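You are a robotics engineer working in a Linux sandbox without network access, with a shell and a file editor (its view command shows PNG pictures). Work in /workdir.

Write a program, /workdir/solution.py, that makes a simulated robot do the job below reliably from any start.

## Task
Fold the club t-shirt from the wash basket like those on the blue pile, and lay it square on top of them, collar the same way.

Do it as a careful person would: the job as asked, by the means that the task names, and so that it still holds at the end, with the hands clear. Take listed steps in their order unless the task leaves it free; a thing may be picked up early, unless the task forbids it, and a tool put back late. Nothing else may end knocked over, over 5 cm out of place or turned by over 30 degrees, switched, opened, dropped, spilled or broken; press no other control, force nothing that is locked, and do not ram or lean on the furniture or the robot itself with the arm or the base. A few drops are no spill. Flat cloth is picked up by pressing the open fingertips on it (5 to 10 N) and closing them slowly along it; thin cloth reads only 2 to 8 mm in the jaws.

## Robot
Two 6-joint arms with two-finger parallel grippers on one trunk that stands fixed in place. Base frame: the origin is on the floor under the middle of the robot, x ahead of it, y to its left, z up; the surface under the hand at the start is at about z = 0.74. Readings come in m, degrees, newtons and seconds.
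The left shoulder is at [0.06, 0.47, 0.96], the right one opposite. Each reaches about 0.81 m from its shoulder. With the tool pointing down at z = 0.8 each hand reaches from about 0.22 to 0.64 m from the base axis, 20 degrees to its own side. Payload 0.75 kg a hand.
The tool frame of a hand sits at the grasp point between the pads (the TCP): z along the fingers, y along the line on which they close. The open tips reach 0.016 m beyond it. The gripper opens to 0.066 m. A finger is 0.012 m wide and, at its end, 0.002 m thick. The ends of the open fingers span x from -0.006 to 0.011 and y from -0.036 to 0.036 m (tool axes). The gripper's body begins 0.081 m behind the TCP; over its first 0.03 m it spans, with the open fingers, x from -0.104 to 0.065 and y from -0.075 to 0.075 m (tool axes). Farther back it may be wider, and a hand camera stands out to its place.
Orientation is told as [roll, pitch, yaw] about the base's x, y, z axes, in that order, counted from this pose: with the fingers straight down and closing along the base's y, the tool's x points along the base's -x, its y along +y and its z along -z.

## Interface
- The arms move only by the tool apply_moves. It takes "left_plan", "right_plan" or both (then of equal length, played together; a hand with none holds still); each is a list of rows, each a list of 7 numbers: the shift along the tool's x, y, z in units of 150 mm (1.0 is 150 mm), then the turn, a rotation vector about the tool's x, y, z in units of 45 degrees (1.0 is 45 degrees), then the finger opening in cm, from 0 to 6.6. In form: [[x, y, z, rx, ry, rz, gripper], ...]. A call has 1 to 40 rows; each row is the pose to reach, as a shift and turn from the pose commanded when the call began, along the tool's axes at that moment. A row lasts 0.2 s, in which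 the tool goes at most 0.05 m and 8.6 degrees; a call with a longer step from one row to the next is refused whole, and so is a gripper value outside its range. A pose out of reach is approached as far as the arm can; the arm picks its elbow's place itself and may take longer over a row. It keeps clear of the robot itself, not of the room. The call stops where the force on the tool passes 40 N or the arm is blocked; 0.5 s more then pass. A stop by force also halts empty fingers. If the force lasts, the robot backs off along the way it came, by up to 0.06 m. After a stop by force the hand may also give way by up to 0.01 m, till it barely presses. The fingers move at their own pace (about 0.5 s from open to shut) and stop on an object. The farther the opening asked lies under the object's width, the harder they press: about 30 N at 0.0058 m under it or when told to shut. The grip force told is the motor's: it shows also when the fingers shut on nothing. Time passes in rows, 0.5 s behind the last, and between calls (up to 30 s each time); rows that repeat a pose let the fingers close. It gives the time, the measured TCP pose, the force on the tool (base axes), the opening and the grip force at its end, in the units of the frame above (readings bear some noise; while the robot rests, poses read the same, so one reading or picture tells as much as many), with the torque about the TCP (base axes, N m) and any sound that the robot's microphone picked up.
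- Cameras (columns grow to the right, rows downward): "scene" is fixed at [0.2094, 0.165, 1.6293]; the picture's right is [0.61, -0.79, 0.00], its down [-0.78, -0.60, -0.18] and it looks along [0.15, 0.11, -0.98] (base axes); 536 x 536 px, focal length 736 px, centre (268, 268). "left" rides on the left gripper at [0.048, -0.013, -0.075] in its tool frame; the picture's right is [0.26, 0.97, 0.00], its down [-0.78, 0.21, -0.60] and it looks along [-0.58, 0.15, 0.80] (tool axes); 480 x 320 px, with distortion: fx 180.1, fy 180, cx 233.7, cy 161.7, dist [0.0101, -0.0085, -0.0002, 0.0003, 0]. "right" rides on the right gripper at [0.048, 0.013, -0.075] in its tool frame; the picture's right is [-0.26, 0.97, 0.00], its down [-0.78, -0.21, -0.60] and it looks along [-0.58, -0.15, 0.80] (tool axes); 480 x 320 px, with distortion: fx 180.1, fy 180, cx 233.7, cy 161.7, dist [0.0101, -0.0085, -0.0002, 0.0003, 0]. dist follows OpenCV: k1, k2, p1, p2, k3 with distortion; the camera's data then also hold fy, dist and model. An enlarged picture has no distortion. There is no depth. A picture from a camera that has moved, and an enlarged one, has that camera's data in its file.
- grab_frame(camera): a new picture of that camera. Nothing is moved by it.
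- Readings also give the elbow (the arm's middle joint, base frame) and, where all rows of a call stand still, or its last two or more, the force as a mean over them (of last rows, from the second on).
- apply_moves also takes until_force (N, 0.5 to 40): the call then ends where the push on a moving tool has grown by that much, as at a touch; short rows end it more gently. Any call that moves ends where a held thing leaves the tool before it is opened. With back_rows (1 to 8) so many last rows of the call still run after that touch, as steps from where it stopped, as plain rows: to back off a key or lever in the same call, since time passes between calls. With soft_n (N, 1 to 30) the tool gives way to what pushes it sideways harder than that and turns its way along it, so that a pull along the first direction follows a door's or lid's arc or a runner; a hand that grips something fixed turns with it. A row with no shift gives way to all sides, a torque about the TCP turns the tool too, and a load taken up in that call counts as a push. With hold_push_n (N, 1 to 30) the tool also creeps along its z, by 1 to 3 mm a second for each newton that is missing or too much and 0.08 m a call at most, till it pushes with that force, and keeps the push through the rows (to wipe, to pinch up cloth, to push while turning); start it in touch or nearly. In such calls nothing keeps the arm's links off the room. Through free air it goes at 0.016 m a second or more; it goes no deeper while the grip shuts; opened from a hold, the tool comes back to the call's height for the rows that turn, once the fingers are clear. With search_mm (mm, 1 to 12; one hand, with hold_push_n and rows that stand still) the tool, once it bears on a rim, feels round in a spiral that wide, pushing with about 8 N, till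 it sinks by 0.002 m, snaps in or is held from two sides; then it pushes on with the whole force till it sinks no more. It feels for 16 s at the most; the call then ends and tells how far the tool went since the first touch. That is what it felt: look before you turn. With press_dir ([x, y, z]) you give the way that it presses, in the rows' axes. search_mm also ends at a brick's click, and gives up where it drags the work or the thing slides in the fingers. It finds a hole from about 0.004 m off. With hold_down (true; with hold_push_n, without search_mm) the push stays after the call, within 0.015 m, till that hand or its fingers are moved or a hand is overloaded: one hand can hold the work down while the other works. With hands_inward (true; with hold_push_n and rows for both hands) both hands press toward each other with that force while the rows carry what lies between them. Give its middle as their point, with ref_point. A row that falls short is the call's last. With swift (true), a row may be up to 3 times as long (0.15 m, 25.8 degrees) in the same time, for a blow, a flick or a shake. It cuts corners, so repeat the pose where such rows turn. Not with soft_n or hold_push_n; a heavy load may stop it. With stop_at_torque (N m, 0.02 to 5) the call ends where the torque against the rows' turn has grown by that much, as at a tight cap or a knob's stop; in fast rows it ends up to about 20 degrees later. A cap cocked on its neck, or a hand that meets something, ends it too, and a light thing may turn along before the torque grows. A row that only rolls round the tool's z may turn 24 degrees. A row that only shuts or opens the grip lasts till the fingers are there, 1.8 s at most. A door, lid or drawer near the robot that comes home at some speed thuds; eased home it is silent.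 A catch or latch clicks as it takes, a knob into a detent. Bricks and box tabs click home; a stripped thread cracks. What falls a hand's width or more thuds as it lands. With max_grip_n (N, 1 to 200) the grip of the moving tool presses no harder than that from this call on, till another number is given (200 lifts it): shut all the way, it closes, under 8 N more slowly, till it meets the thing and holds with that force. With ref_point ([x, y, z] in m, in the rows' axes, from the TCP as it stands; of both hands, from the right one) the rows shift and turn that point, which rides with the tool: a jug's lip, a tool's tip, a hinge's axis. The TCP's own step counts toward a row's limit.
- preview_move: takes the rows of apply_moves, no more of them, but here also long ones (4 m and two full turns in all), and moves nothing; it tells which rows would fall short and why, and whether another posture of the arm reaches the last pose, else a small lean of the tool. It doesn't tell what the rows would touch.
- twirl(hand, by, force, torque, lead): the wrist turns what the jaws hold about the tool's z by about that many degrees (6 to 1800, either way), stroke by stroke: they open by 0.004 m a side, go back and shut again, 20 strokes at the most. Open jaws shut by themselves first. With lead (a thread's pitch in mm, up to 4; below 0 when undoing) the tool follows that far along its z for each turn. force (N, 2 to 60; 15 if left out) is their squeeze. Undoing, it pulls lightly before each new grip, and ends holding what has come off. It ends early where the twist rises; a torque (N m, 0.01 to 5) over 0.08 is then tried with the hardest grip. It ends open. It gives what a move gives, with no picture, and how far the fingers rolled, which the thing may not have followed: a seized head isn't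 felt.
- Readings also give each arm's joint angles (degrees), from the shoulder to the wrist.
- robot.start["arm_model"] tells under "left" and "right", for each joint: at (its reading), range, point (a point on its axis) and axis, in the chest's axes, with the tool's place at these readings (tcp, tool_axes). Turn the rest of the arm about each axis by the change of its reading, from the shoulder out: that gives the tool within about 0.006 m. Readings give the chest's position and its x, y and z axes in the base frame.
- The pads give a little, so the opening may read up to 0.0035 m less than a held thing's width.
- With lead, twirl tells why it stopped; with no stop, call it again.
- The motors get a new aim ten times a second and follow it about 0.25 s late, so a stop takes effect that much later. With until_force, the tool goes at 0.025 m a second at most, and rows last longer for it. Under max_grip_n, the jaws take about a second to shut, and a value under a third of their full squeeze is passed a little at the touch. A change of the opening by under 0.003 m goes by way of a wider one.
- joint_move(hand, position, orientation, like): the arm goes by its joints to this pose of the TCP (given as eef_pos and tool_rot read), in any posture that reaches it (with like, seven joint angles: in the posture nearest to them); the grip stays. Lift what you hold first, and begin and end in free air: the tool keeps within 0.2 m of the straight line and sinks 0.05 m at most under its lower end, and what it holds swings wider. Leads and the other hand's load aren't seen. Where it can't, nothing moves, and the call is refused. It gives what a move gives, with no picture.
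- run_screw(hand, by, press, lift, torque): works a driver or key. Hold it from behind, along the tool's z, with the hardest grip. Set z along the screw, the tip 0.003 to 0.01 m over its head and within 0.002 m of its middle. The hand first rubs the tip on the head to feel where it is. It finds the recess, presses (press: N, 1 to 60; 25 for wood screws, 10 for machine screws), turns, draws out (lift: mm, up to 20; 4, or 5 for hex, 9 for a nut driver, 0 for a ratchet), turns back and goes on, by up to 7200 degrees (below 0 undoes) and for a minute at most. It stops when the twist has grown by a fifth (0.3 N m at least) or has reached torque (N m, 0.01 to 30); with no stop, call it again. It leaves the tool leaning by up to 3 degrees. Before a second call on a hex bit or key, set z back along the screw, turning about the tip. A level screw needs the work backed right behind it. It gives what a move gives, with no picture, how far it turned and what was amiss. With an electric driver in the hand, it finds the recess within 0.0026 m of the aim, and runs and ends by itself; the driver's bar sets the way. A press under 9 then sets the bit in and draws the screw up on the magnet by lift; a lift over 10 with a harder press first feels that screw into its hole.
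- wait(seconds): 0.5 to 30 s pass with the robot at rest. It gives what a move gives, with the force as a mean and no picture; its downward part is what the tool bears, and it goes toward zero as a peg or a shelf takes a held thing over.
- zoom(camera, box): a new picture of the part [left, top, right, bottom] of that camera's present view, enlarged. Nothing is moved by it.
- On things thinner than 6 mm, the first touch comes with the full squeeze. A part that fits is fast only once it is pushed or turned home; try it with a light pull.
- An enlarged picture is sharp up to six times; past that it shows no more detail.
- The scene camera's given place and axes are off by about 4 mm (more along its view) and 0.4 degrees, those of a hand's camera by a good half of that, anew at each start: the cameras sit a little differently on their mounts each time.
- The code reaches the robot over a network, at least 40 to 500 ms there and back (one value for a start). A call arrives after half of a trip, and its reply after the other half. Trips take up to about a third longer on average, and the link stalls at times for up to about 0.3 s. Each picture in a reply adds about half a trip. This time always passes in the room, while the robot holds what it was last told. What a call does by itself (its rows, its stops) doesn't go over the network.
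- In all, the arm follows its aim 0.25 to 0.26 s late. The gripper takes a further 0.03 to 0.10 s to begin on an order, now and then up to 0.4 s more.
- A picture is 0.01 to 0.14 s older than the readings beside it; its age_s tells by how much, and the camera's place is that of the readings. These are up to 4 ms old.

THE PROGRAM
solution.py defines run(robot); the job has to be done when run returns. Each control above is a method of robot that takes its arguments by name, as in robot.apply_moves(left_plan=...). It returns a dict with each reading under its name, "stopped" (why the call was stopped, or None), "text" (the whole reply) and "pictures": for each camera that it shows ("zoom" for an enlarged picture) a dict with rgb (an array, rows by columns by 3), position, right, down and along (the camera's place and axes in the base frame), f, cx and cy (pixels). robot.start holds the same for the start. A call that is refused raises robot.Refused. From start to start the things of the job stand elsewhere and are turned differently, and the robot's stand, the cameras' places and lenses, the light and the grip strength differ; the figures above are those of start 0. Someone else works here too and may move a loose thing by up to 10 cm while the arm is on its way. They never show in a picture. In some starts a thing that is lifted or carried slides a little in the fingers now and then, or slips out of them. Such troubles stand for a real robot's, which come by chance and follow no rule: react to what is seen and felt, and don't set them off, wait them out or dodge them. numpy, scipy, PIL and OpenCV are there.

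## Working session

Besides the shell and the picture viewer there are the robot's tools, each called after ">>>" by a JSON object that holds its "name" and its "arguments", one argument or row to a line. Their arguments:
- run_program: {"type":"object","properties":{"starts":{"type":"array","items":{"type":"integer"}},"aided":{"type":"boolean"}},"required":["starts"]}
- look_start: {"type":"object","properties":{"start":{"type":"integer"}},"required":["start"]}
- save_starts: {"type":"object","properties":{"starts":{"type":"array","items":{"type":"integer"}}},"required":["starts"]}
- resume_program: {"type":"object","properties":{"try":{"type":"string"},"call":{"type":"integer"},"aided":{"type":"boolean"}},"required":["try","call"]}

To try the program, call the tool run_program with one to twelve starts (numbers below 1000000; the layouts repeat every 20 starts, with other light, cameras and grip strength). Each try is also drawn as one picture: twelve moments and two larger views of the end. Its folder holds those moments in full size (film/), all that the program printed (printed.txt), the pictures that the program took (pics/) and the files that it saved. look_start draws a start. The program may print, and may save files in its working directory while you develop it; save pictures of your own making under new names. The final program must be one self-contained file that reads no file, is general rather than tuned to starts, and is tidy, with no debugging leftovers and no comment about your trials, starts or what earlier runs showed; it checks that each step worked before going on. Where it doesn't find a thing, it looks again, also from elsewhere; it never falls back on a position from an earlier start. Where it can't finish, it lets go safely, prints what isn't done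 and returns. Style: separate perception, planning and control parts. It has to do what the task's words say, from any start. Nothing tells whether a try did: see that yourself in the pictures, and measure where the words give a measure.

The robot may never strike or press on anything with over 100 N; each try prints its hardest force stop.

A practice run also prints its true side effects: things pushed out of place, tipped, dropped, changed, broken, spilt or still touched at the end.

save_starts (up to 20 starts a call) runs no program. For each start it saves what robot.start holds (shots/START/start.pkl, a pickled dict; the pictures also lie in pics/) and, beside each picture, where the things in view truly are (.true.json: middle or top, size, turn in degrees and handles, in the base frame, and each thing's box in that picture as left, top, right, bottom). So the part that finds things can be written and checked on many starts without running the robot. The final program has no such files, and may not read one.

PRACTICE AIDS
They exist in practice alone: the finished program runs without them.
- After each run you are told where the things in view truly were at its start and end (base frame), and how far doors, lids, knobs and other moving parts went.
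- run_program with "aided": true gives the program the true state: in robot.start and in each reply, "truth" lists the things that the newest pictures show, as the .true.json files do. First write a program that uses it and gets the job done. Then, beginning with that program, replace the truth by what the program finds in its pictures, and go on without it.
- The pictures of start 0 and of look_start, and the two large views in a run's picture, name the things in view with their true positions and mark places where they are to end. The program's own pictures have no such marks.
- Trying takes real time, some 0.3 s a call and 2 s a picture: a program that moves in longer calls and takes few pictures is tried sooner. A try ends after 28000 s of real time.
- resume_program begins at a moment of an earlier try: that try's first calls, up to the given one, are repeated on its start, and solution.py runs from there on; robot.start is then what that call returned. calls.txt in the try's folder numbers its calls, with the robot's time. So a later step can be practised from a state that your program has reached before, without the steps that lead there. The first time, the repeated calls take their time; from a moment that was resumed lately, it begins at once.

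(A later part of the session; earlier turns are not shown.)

View /workdir/pics/all_scene.png

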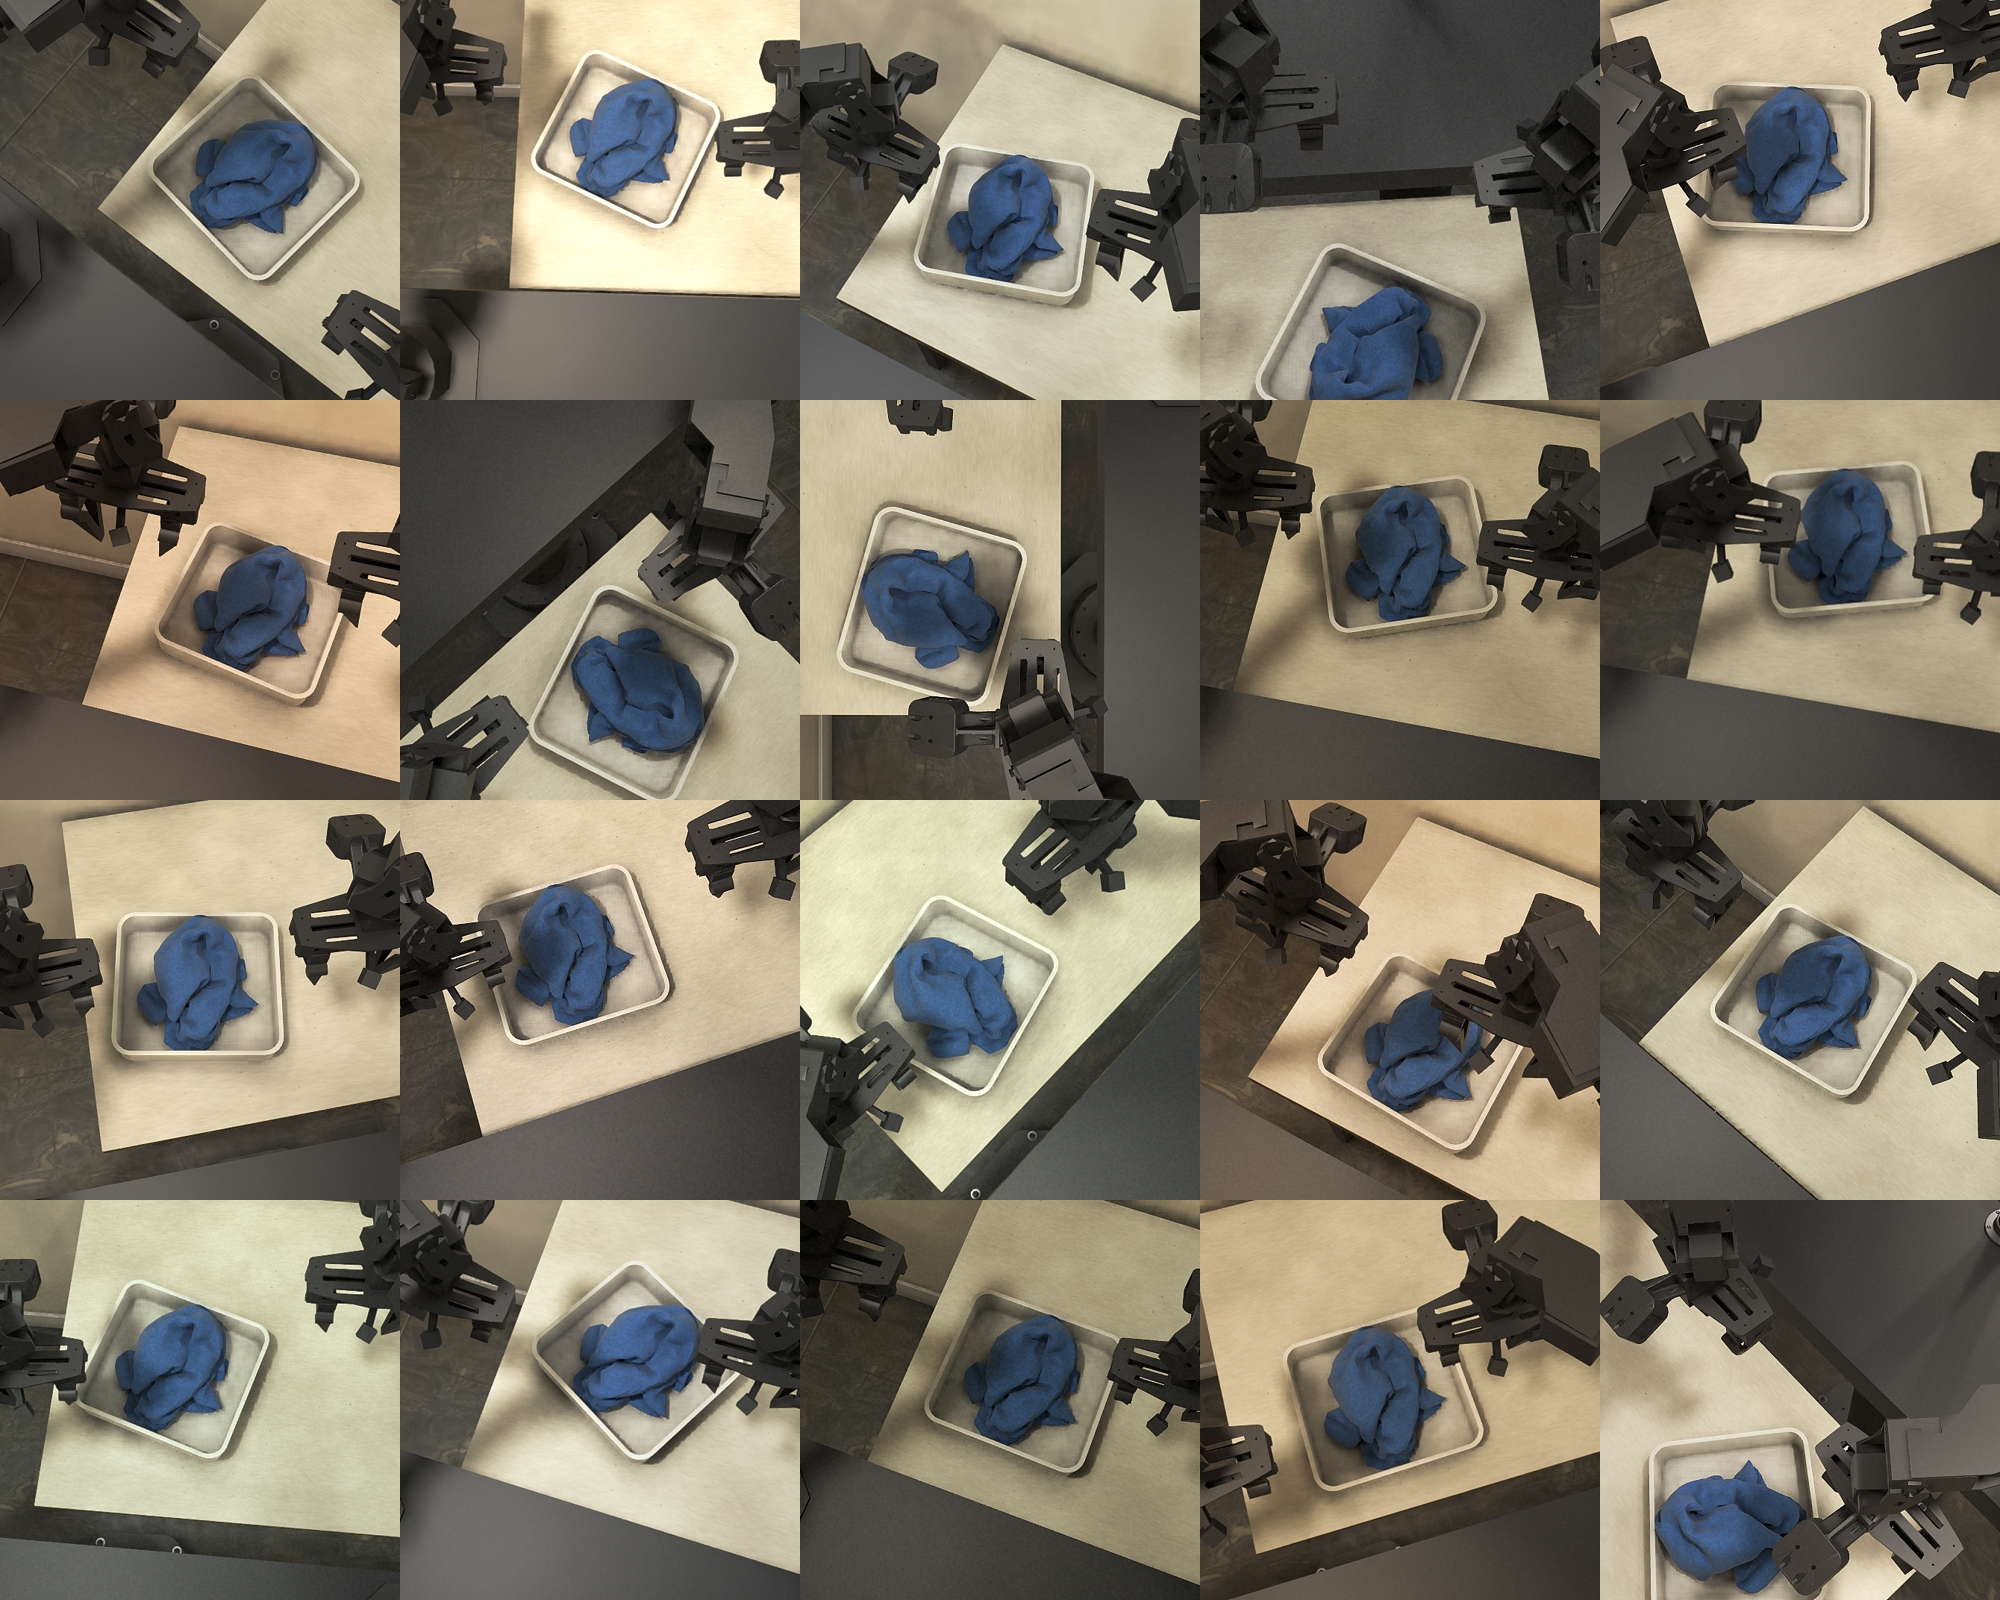

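View /workdir/pics/all_right.png

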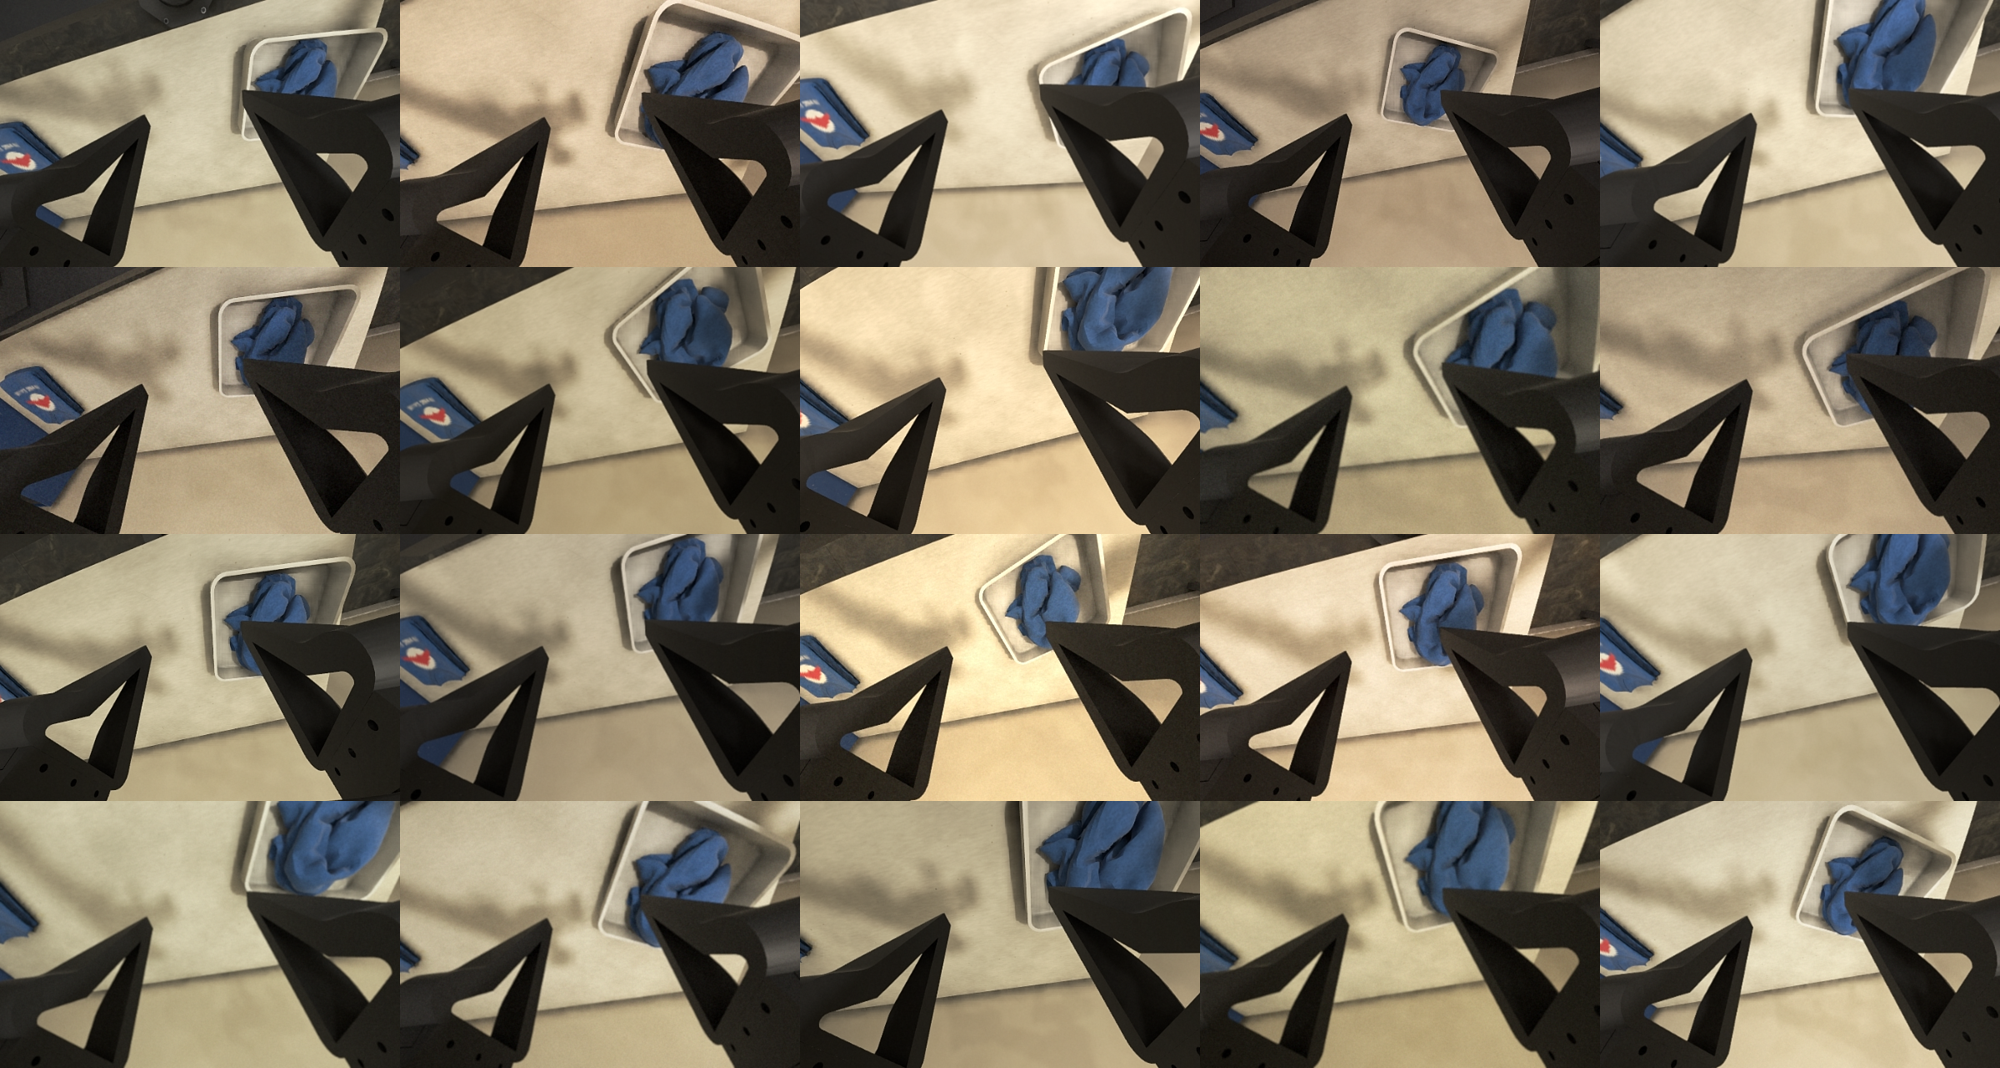

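View /workdir/pics/all_left.png

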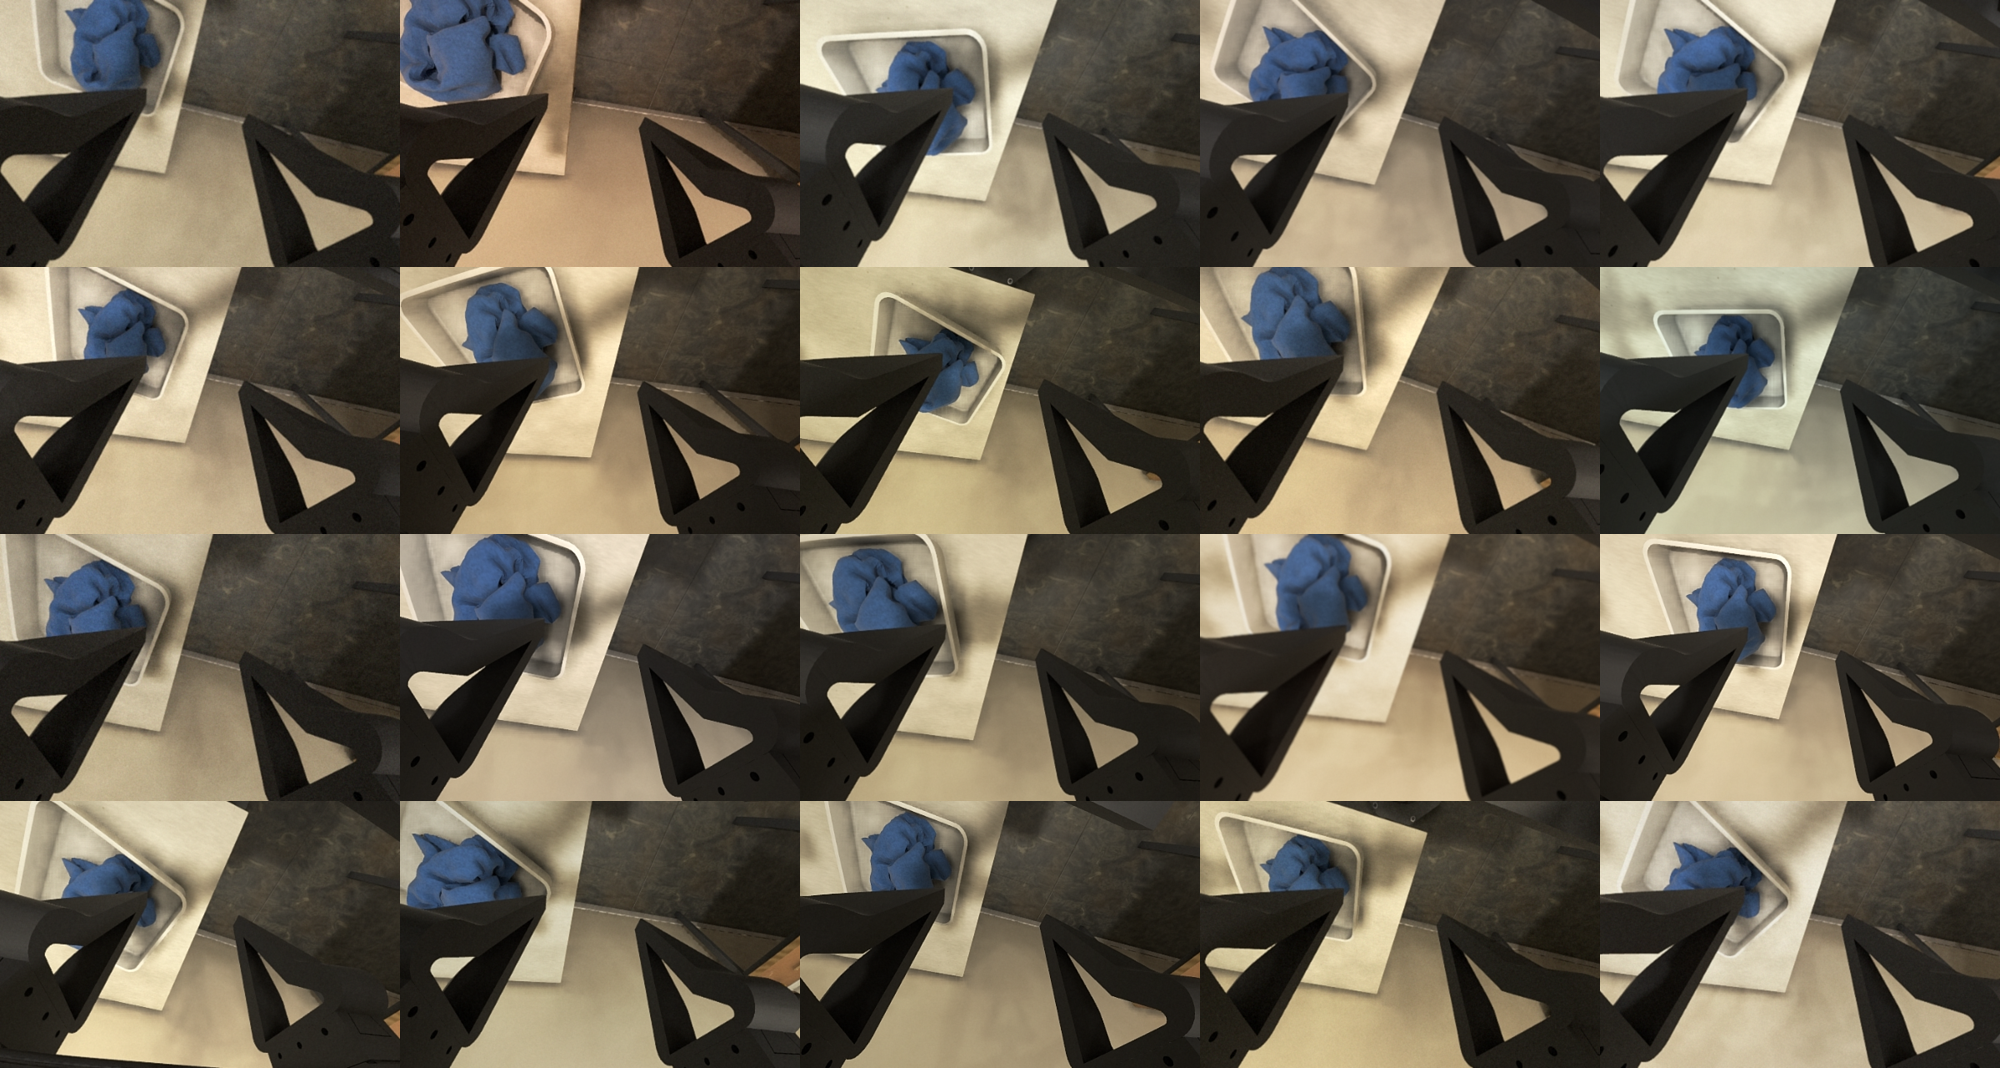

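```bash
cd /workdir; python3 -c "
import json,pickle,numpy as np
for i in range(20):
    seen={}
    for c in ('scene','right','left'):
        for t in json.load(open(f'shots/{i}/pics/000_{c}.true.json'))['things']:
            t.pop('box'); seen[t['name']]=t
    s=pickle.load(open(f'shots/{i}/start.pkl','rb'))
    p=s['pictures']['scene']
    print(i,'cam',p['position'],p['along'],p['f'],p['rgb'].shape, s['chest position'], s['arm_model']['left']['point'][0],s['arm_model']['right']['point'][0])
    for t in seen.values(): print('   ',t)
"
```

```text
0 cam [0.2094 0.165  1.6293] [ 0.1465  0.113  -0.9827] 736.3 (536, 536, 3) [0.0, 0.0, 0.9599] [0.06, 0.47, -0.048] [0.06, -0.47, -0.0481]
    {'name': 'blue club t-shirt', 'centre': [0.428, 0.219, 0.776], 'corners': [[0.378, 0.129, 0.761], [0.523, 0.181, 0.785], [0.419, 0.321, 0.757], [0.32, 0.261, 0.747]], 'top_z': 0.845, 'own_corners': [[0.397, 0.19, 0.746], [0.416, 0.246, 0.745], [0.411, 0.309, 0.745], [0.458, 0.166, 0.745]], 'lies_open': 0.19, 'neck': [0.451, 0.279, 0.769]}
    {'name': 'wash basket', 'centre': [0.419, 0.222, 0.77], 'size': [0.25, 0.23, 0.06], 'yaw': -99.0, 'tilt': 0, 'foot_top_z': [0.74, 0.8]}
1 cam [0.1953 0.1884 1.6374] [ 0.1531  0.0043 -0.9882] 694.1 (536, 536, 3) [-0.0001, -0.0001, 0.9599] [0.06, 0.47, -0.048] [0.06, -0.47, -0.0481]
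    {'name': 'blue club t-shirt', 'centre': [0.445, 0.147, 0.776], 'corners': [[0.372, 0.074, 0.761], [0.526, 0.084, 0.785], [0.463, 0.248, 0.757], [0.353, 0.217, 0.747]], 'top_z': 0.845, 'own_corners': [[0.407, 0.128, 0.746], [0.441, 0.176, 0.745], [0.453, 0.238, 0.745], [0.46, 0.088, 0.745]], 'lies_open': 0.2, 'neck': [0.483, 0.198, 0.769]}
    {'name': 'wash basket', 'centre': [0.437, 0.152, 0.77], 'size': [0.25, 0.23, 0.06], 'yaw': -115.0, 'tilt': 0, 'foot_top_z': [0.74, 0.8]}
2 cam [ 0.1008 -0.2646  1.5758] [ 0.4248  0.2084 -0.881 ] 736.3 (536, 536, 3) [0.0002, 0.0001, 0.9602] [0.06, 0.47, -0.048] [0.06, -0.47, -0.0481]
    {'name': 'blue club t-shirt', 'centre': [0.466, -0.097, 0.776], 'corners': [[0.457, -0.2, 0.761], [0.569, -0.093, 0.785], [0.416, -0.008, 0.757], [0.35, -0.103, 0.747]], 'top_z': 0.845, 'own_corners': [[0.449, -0.136, 0.746], [0.445, -0.078, 0.745], [0.414, -0.022, 0.745], [0.515, -0.134, 0.745]], 'lies_open': 0.2, 'neck': [0.463, -0.033, 0.769]}
    {'name': 'wash basket', 'centre': [0.456, -0.098, 0.77], 'size': [0.25, 0.23, 0.06], 'yaw': -75.0, 'tilt': 0, 'foot_top_z': [0.74, 0.8]}
3 cam [ 0.5657 -0.0687  1.5766] [-0.417   0.0269 -0.9085] 736.3 (536, 536, 3) [-0.0001, 0.0001, 0.9602] [0.06, 0.47, -0.048] [0.06, -0.47, -0.0481]
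    {'name': 'blue club t-shirt', 'centre': [0.437, -0.104, 0.776], 'corners': [[0.361, -0.174, 0.761], [0.516, -0.171, 0.785], [0.461, -0.005, 0.757], [0.349, -0.03, 0.747]], 'top_z': 0.845, 'own_corners': [[0.399, -0.122, 0.746], [0.435, -0.075, 0.745], [0.45, -0.014, 0.745], [0.449, -0.165, 0.745]], 'lies_open': 0.2, 'neck': [0.478, -0.055, 0.769]}
    {'name': 'wash basket', 'centre': [0.429, -0.099, 0.77], 'size': [0.25, 0.23, 0.06], 'yaw': -117.0, 'tilt': 0, 'foot_top_z': [0.74, 0.8]}
4 cam [0.1479 0.0529 1.6076] [ 0.2327 -0.082  -0.9691] 736.3 (536, 536, 3) [-0.0, 0.0001, 0.9599] [0.06, 0.47, -0.048] [0.06, -0.47, -0.0481]
    {'name': 'blue club t-shirt', 'centre': [0.426, -0.019, 0.776], 'corners': [[0.356, -0.096, 0.761], [0.514, -0.072, 0.789], [0.44, 0.082, 0.757], [0.33, 0.046, 0.747]], 'top_z': 0.845, 'own_corners': [[0.389, -0.041, 0.746], [0.421, 0.009, 0.745], [0.43, 0.072, 0.745], [0.443, -0.078, 0.745]], 'lies_open': 0.19, 'neck': [0.462, 0.033, 0.769]}
    {'name': 'wash basket', 'centre': [0.417, -0.015, 0.77], 'size': [0.25, 0.23, 0.06], 'yaw': -112.0, 'tilt': 0, 'foot_top_z': [0.74, 0.8]}
5 cam [0.0107 0.0151 1.5672] [ 0.4316  0.1056 -0.8959] 736.3 (536, 536, 3) [0.0001, -0.0001, 0.9602] [0.06, 0.47, -0.0481] [0.06, -0.47, -0.048]
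    {'name': 'blue club t-shirt', 'centre': [0.411, 0.015, 0.776], 'corners': [[0.358, -0.074, 0.761], [0.508, -0.019, 0.789], [0.405, 0.117, 0.757], [0.304, 0.06, 0.747]], 'top_z': 0.845, 'own_corners': [[0.379, -0.013, 0.746], [0.4, 0.042, 0.745], [0.397, 0.105, 0.745], [0.439, -0.039, 0.745]], 'lies_open': 0.2, 'neck': [0.436, 0.074, 0.769]}
    {'name': 'wash basket', 'centre': [0.402, 0.018, 0.77], 'size': [0.25, 0.23, 0.06], 'yaw': -101.0, 'tilt': 0, 'foot_top_z': [0.74, 0.8]}
6 cam [ 0.3803 -0.1003  1.6119] [-0.1095  0.1013 -0.9888] 736.3 (536, 536, 3) [0.0002, -0.0, 0.96] [0.06, 0.47, -0.048] [0.06, -0.47, -0.048]
    {'name': 'blue club t-shirt', 'centre': [0.43, -0.076, 0.776], 'corners': [[0.431, -0.179, 0.761], [0.532, -0.062, 0.785], [0.372, 0.008, 0.757], [0.316, -0.092, 0.747]], 'top_z': 0.845, 'own_corners': [[0.417, -0.117, 0.746], [0.407, -0.058, 0.745], [0.371, -0.006, 0.745], [0.483, -0.107, 0.745]], 'lies_open': 0.2, 'neck': [0.421, -0.012, 0.769]}
    {'name': 'wash basket', 'centre': [0.421, -0.078, 0.77], 'size': [0.25, 0.23, 0.06], 'yaw': -69.0, 'tilt': 0, 'foot_top_z': [0.74, 0.8]}
7 cam [ 0.3146 -0.0984  1.6205] [ 0.0142  0.0194 -0.9997] 736.3 (536, 536, 3) [-0.0, -0.0002, 0.96] [0.06, 0.47, -0.0481] [0.06, -0.47, -0.048]
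    {'name': 'blue club t-shirt', 'centre': [0.439, -0.087, 0.776], 'corners': [[0.378, -0.17, 0.761], [0.532, -0.129, 0.789], [0.442, 0.016, 0.757], [0.337, -0.031, 0.747]], 'top_z': 0.845, 'own_corners': [[0.404, -0.111, 0.746], [0.431, -0.059, 0.745], [0.433, 0.005, 0.745], [0.462, -0.143, 0.745]], 'lies_open': 0.2, 'neck': [0.469, -0.03, 0.769]}
    {'name': 'wash basket', 'centre': [0.43, -0.083, 0.77], 'size': [0.25, 0.23, 0.06], 'yaw': -106.0, 'tilt': 0, 'foot_top_z': [0.74, 0.8]}
8 cam [0.1013 0.072  1.5991] [ 0.3049  0.055  -0.9508] 736.3 (536, 536, 3) [0.0, -0.0, 0.9601] [0.06, 0.47, -0.048] [0.06, -0.47, -0.0481]
    {'name': 'blue club t-shirt', 'centre': [0.451, 0.123, 0.776], 'corners': [[0.449, 0.019, 0.761], [0.551, 0.142, 0.789], [0.395, 0.208, 0.757], [0.336, 0.109, 0.747]], 'top_z': 0.845, 'own_corners': [[0.437, 0.082, 0.746], [0.428, 0.141, 0.745], [0.393, 0.194, 0.745], [0.503, 0.09, 0.745]], 'lies_open': 0.2, 'neck': [0.443, 0.186, 0.769]}
    {'name': 'wash basket', 'centre': [0.441, 0.121, 0.77], 'size': [0.25, 0.23, 0.06], 'yaw': -71.0, 'tilt': 0, 'foot_top_z': [0.74, 0.8]}
9 cam [0.1196 0.0482 1.6115] [ 0.2487  0.043  -0.9676] 736.3 (536, 536, 3) [0.0003, 0.0, 0.96] [0.06, 0.47, -0.0481] [0.06, -0.47, -0.048]
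    {'name': 'blue club t-shirt', 'centre': [0.454, 0.03, 0.776], 'corners': [[0.445, -0.073, 0.761], [0.557, 0.033, 0.785], [0.405, 0.119, 0.757], [0.339, 0.025, 0.747]], 'top_z': 0.845, 'own_corners': [[0.437, -0.009, 0.746], [0.433, 0.05, 0.745], [0.402, 0.106, 0.745], [0.503, -0.007, 0.745]], 'lies_open': 0.2, 'neck': [0.451, 0.094, 0.769]}
    {'name': 'wash basket', 'centre': [0.445, 0.029, 0.77], 'size': [0.25, 0.23, 0.06], 'yaw': -75.0, 'tilt': 0, 'foot_top_z': [0.74, 0.8]}
10 cam [0.1418 0.1643 1.5941] [ 0.3387 -0.0601 -0.939 ] 736.3 (536, 536, 3) [0.0, 0.0002, 0.9599] [0.06, 0.47, -0.048] [0.06, -0.47, -0.0481]
    {'name': 'blue club t-shirt', 'centre': [0.462, 0.105, 0.776], 'corners': [[0.41, 0.016, 0.761], [0.559, 0.072, 0.789], [0.455, 0.207, 0.757], [0.355, 0.15, 0.747]], 'top_z': 0.845, 'own_corners': [[0.43, 0.076, 0.746], [0.451, 0.132, 0.745], [0.448, 0.195, 0.745], [0.491, 0.05, 0.745]], 'lies_open': 0.2, 'neck': [0.487, 0.164, 0.769]}
    {'name': 'wash basket', 'centre': [0.453, 0.108, 0.77], 'size': [0.25, 0.23, 0.06], 'yaw': -100.0, 'tilt': 0, 'foot_top_z': [0.74, 0.8]}
11 cam [ 0.1443 -0.0345  1.6095] [ 0.2109 -0.0704 -0.975 ] 736.3 (536, 536, 3) [-0.0001, 0.0, 0.9599] [0.06, 0.47, -0.048] [0.06, -0.47, -0.0481]
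    {'name': 'blue club t-shirt', 'centre': [0.414, -0.072, 0.776], 'corners': [[0.378, -0.168, 0.761], [0.514, -0.096, 0.785], [0.39, 0.028, 0.757], [0.301, -0.046, 0.747]], 'top_z': 0.845, 'own_corners': [[0.387, -0.105, 0.746], [0.398, -0.047, 0.745], [0.384, 0.015, 0.745], [0.451, -0.12, 0.745]], 'lies_open': 0.2, 'neck': [0.428, -0.009, 0.769]}
    {'name': 'wash basket', 'centre': [0.404, -0.07, 0.77], 'size': [0.25, 0.23, 0.06], 'yaw': -90.0, 'tilt': 0, 'foot_top_z': [0.74, 0.8]}
12 cam [0.1976 0.0146 1.5949] [ 0.2011 -0.2091 -0.957 ] 736.3 (536, 536, 3) [0.0001, 0.0002, 0.9599] [0.06, 0.47, -0.048] [0.06, -0.47, -0.0481]
    {'name': 'blue club t-shirt', 'centre': [0.43, -0.129, 0.776], 'corners': [[0.421, -0.232, 0.761], [0.533, -0.126, 0.785], [0.381, -0.039, 0.757], [0.315, -0.133, 0.747]], 'top_z': 0.845, 'own_corners': [[0.413, -0.168, 0.746], [0.409, -0.109, 0.745], [0.379, -0.053, 0.745], [0.48, -0.166, 0.745]], 'lies_open': 0.2, 'neck': [0.428, -0.065, 0.769]}
    {'name': 'wash basket', 'centre': [0.421, -0.13, 0.77], 'size': [0.25, 0.23, 0.06], 'yaw': -75.0, 'tilt': 0, 'foot_top_z': [0.74, 0.8]}
13 cam [ 0.1138 -0.1385  1.5728] [ 0.3779  0.1961 -0.9048] 736.3 (536, 536, 3) [-0.0, 0.0001, 0.9599] [0.06, 0.47, -0.048] [0.06, -0.47, -0.0481]
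    {'name': 'blue club t-shirt', 'centre': [0.398, -0.041, 0.776], 'corners': [[0.356, -0.135, 0.761], [0.496, -0.07, 0.785], [0.379, 0.06, 0.757], [0.287, -0.008, 0.747]], 'top_z': 0.845, 'own_corners': [[0.369, -0.072, 0.746], [0.384, -0.015, 0.745], [0.373, 0.048, 0.745], [0.433, -0.091, 0.745]], 'lies_open': 0.2, 'neck': [0.415, 0.021, 0.769]}
    {'name': 'wash basket', 'centre': [0.388, -0.039, 0.77], 'size': [0.25, 0.23, 0.06], 'yaw': -94.0, 'tilt': 0, 'foot_top_z': [0.74, 0.8]}
14 cam [ 0.1689 -0.2044  1.6054] [ 0.2523  0.2066 -0.9453] 736.3 (536, 536, 3) [0.0, -0.0001, 0.9601] [0.06, 0.47, -0.0481] [0.06, -0.47, -0.048]
    {'name': 'blue club t-shirt', 'centre': [0.421, -0.035, 0.776], 'corners': [[0.4, -0.136, 0.761], [0.523, -0.044, 0.785], [0.382, 0.059, 0.757], [0.306, -0.027, 0.747]], 'top_z': 0.845, 'own_corners': [[0.4, -0.072, 0.746], [0.402, -0.013, 0.745], [0.378, 0.046, 0.745], [0.466, -0.077, 0.745]], 'lies_open': 0.2, 'neck': [0.425, 0.029, 0.769]}
    {'name': 'wash basket', 'centre': [0.411, -0.035, 0.77], 'size': [0.25, 0.23, 0.06], 'yaw': -82.0, 'tilt': 0, 'foot_top_z': [0.74, 0.8]}
15 cam [ 0.1756 -0.1738  1.6173] [ 0.2706  0.0245 -0.9624] 729.5 (536, 536, 3) [-0.0, -0.0001, 0.9599] [0.06, 0.47, -0.048] [0.06, -0.47, -0.0481]
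    {'name': 'blue club t-shirt', 'centre': [0.472, -0.11, 0.776], 'corners': [[0.409, -0.192, 0.761], [0.561, -0.163, 0.785], [0.479, -0.008, 0.757], [0.372, -0.052, 0.747]], 'top_z': 0.845, 'own_corners': [[0.437, -0.134, 0.746], [0.465, -0.082, 0.745], [0.47, -0.019, 0.745], [0.494, -0.168, 0.745]], 'lies_open': 0.19, 'neck': [0.505, -0.055, 0.769]}
    {'name': 'wash basket', 'centre': [0.464, -0.106, 0.77], 'size': [0.25, 0.23, 0.06], 'yaw': -108.0, 'tilt': 0, 'foot_top_z': [0.74, 0.8]}
16 cam [0.1125 0.0947 1.5997] [ 0.2668  0.0816 -0.9603] 736.3 (536, 536, 3) [0.0, 0.0002, 0.96] [0.06, 0.47, -0.048] [0.06, -0.47, -0.0481]
    {'name': 'blue club t-shirt', 'centre': [0.432, 0.124, 0.776], 'corners': [[0.352, 0.059, 0.761], [0.506, 0.053, 0.785], [0.461, 0.222, 0.757], [0.347, 0.203, 0.747]], 'top_z': 0.845, 'own_corners': [[0.392, 0.109, 0.746], [0.431, 0.153, 0.745], [0.45, 0.214, 0.745], [0.44, 0.063, 0.745]], 'lies_open': 0.2, 'neck': [0.476, 0.171, 0.769]}
    {'name': 'wash basket', 'centre': [0.424, 0.13, 0.77], 'size': [0.25, 0.23, 0.06], 'yaw': -121.0, 'tilt': 0, 'foot_top_z': [0.74, 0.8]}
17 cam [0.1042 0.0869 1.601 ] [ 0.273   0.0995 -0.9569] 736.3 (536, 536, 3) [-0.0, -0.0001, 0.9599] [0.06, 0.47, -0.048] [0.06, -0.47, -0.0481]
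    {'name': 'blue club t-shirt', 'centre': [0.396, 0.148, 0.776], 'corners': [[0.357, 0.053, 0.761], [0.497, 0.13, 0.789], [0.374, 0.248, 0.757], [0.284, 0.177, 0.747]], 'top_z': 0.845, 'own_corners': [[0.368, 0.116, 0.746], [0.381, 0.173, 0.745], [0.368, 0.236, 0.745], [0.432, 0.099, 0.745]], 'lies_open': 0.2, 'neck': [0.412, 0.211, 0.769]}
    {'name': 'wash basket', 'centre': [0.386, 0.15, 0.77], 'size': [0.25, 0.23, 0.06], 'yaw': -92.0, 'tilt': 0, 'foot_top_z': [0.74, 0.8]}
18 cam [ 0.1573 -0.1087  1.5921] [ 0.2681 -0.0791 -0.9601] 736.3 (536, 536, 3) [0.0001, 0.0, 0.9601] [0.06, 0.47, -0.048] [0.06, -0.47, -0.0481]
    {'name': 'blue club t-shirt', 'centre': [0.409, -0.151, 0.776], 'corners': [[0.376, -0.248, 0.761], [0.511, -0.163, 0.789], [0.382, -0.052, 0.757], [0.296, -0.128, 0.747]], 'top_z': 0.845, 'own_corners': [[0.384, -0.185, 0.746], [0.393, -0.127, 0.745], [0.377, -0.065, 0.745], [0.448, -0.198, 0.745]], 'lies_open': 0.2, 'neck': [0.421, -0.088, 0.769]}
    {'name': 'wash basket', 'centre': [0.4, -0.15, 0.77], 'size': [0.25, 0.23, 0.06], 'yaw': -89.0, 'tilt': 0, 'foot_top_z': [0.74, 0.8]}
19 cam [0.4967 0.2555 1.5777] [-0.2644 -0.3011 -0.9162] 736.3 (536, 536, 3) [0.0001, -0.0001, 0.9601] [0.06, 0.47, -0.048] [0.06, -0.47, -0.0481]
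    {'name': 'blue club t-shirt', 'centre': [0.467, 0.067, 0.776], 'corners': [[0.384, 0.006, 0.761], [0.538, -0.008, 0.785], [0.501, 0.163, 0.757], [0.387, 0.15, 0.747]], 'top_z': 0.845, 'own_corners': [[0.427, 0.054, 0.746], [0.468, 0.096, 0.745], [0.489, 0.156, 0.745], [0.472, 0.006, 0.745]], 'lies_open': 0.2, 'neck': [0.513, 0.112, 0.769]}
    {'name': 'wash basket', 'centre': [0.46, 0.073, 0.77], 'size': [0.25, 0.23, 0.06], 'yaw': -124.0, 'tilt': 0, 'foot_top_z': [0.74, 0.8]}
```

```bash
cd /workdir; cat > solution.py <<'EOF'
import numpy as np, time, pickle
from scipy.spatial.transform import Rotation as Rot
R0=np.diag([-1.,1,-1])
def rot(rpy): return Rot.from_euler('xyz',rpy,degrees=True).as_matrix()@R0
def run(robot):
    s=robot.start
    print(s.get('truth'))
    cmd={h:[np.array(s[h+'_eef_pos']),rot(s[h+'_tool_rot'])] for h in('left','right')}
    def go(h,p,rpy,g=6.6):
        p0,Ra=cmd[h]; Rb=rot(rpy); p=np.array(p,float)
        d=Ra.T@(p-p0); rv=Rot.from_matrix(Ra.T@Rb).as_rotvec(degrees=True)
        n=int(max(np.linalg.norm(d)/0.04,np.linalg.norm(rv)/8))+1
        rows=[list(d*k/n/0.15)+list(rv*k/n/45)+[g] for k in range(1,n+1)]
        t=time.time()
        r=robot.apply_moves(**{h+'_plan':rows})
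        cmd[h]=[p,Rb]
        print('go',p,rpy,n,'real',time.time()-t, list(r['pictures'].keys())); print(r['text'])
        return r
    y=s['right_eef_pos'][1]
    for p,rpy in (([0.42,y-0.1,1.1],[0,30,0]),([0.42,y-0.4,1.1],[0,30,0]),([0.4,y-0.4,0.95],[0,30,0])):
        go('right',p,rpy)
        t=time.time()
        r=robot.grab_frame(camera='right'); print('grab',time.time()-t,r['text'],r.get('truth'))
    t=time.time()
    r=robot.zoom(camera='right',box=[120,0,360,160]); print('zoom',time.time()-t,r['text'],{k:(v if k!='rgb' else v.shape) for k,v in r['pictures']['zoom'].items()})
    r=robot.zoom(camera='right',box=[0,0,480,320]); print('zoom',time.time()-t,r['text'],{k:(v if k!='rgb' else v.shape) for k,v in r['pictures']['zoom'].items()})
EOF
```

```text
(no output)
```

>>> {"name": "run_program", "arguments": {
  "starts": [0],
  "aided": true
}}

```text
start 0: the program ran to its end; ended at 6 s after 8 calls; force stops 0; side effects: none; picture: runs/003_start0/film.png
truly, at the start (base frame, m): blue club t-shirt middle [0.428, 0.219, 0.776], its own corners (two of the hem, then the upper outer ends) [[0.397, 0.19, 0.746], [0.416, 0.246, 0.745], [0.411, 0.309, 0.745], [0.458, 0.166, 0.745]], the middle of its top edge [0.451, 0.279, 0.769], 19% lying open; wash basket middle [0.419, 0.222, 0.77], turned -99.0 degrees
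truly, at the end (base frame, m): blue club t-shirt middle [0.428, 0.219, 0.776], its own corners (two of the hem, then the upper outer ends) [[0.397, 0.19, 0.746], [0.416, 0.246, 0.745], [0.411, 0.309, 0.745], [0.458, 0.166, 0.745]], the middle of its top edge [0.451, 0.279, 0.769], 19% lying open; folded blue t-shirt middle [0.433, -0.588, 0.771], turned -89.0 degrees; folded blue t-shirt middle [0.431, -0.585, 0.75], turned -91.0 degrees; wash basket middle [0.419, 0.222, 0.77], turned -99.0 degrees
, 0.229, 0.021], 'yaw': -89.0, 'tilt': 0, 'foot_top_z': [0.761, 0.782]}, {'name': 'folded blue t-shirt', 'centre': [0.431, -0.585, 0.75], 'size': [0.189, 0.229, 0.021], 'yaw': -91.0, 'tilt': 0, 'foot_top_z': [0.738, 0.762]}]
go [ 0.4    -0.4137  0.95  ] [0, 30, 0] 4 real 1.733597755432129 []
clock: 5.3
left_eef_pos: [0.3818, 0.3901, 1.0747]
left_tool_rot: [0.1, 1.1, 0.0]
left_ft_force: [0.5, 0.5, 0.0]
left_torque: [0.0, -0.02, 0.0]
left_finger_gap: 0.066
left_finger_force: 0.0
left_joint angles: [13.9, -4.5, 0.0, 92.5, 0.2, 93.2, 13.8]
left_elbow: [0.095, 0.461, 1.264]
right_eef_pos: [0.3646, -0.3488, 0.9207]
right_tool_rot: [0.5, 10.7, 0.7]
right_ft_force: [1.2, 0.9, 0.2]
right_torque: [0.04, 0.02, -0.04]
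right_finger_gap: 0.066
right_finger_force: 0.1
right_joint angles: [19.3, 6.6, 0.0, 109.9, 4.1, 73.5, 17.2]
right_elbow: [0.1479, -0.4389, 1.2511]
right joints allow a turn about the tool's z of: [150.0, -190.0]
chest position: [0.0, 0.0, 0.9599]
chest axes: [[1.0, 0.0, 0.0], [0.0, 1.0, 0.0], [0.0, 0.0, 1.0]]
grab 0.927527666091919 taken [{'name': 'blue club t-shirt', 'centre': [0.428, 0.219, 0.776], 'corners': [[0.378, 0.129, 0.761], [0.523, 0.181, 0.785], [0.419, 0.321, 0.757], [0.32, 0.261, 0.747]], 'top_z': 0.845, 'own_corners': [[0.397, 0.19, 0.746], [0.416, 0.246, 0.745], [0.411, 0.309, 0.745], [0.458, 0.166, 0.745]], 'lies_open': 0.19, 'neck': [0.451, 0.279, 0.769]}, {'name': 'folded blue t-shirt', 'centre': [0.433, -0.588, 0.771], 'size': [0.189, 0.229, 0.021], 'yaw': -89.0, 'tilt': 0, 'foot_top_z': [0.761, 0.782]}, {'name': 'folded blue t-shirt', 'centre': [0.431, -0.585, 0.75], 'size': [0.189, 0.229, 0.021], 'yaw': -91.0, 'tilt': 0, 'foot_top_z': [0.738, 0.762]}, {'name': 'wash basket', 'centre': [0.419, 0.222, 0.77], 'size': [0.25, 0.23, 0.06], 'yaw': -99.0, 'tilt': 0, 'foot_top_z': [0.74, 0.8]}]
zoom 0.7022578716278076 2.00 times; it has an f, cx and cy of its own {'position': array([ 0.3323, -0.3355,  1.002 ]), 'right': array([ 0.2421,  0.9694, -0.0389]), 'down': array([ 0.875 , -0.2009,  0.4405]), 'along': array([ 0.4192, -0.1407, -0.8969]), 'f': 360.0, 'cx': 227.3, 'cy': 323.3, 'age_s': 0.044, 'rgb': (320, 480, 3)}
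zoom 1.4383363723754883 0.96 times; it has an f, cx and cy of its own {'position': array([ 0.3323, -0.3355,  1.002 ]), 'right': array([ 0.2421,  0.9694, -0.039 ]), 'down': array([ 0.8751, -0.2009,  0.4404]), 'along': array([ 0.4191, -0.1408, -0.897 ]), 'f': 172.6, 'cx': 232.9, 'cy': 161.6, 'age_s': 0.033, 'rgb': (320, 480, 3)}
```

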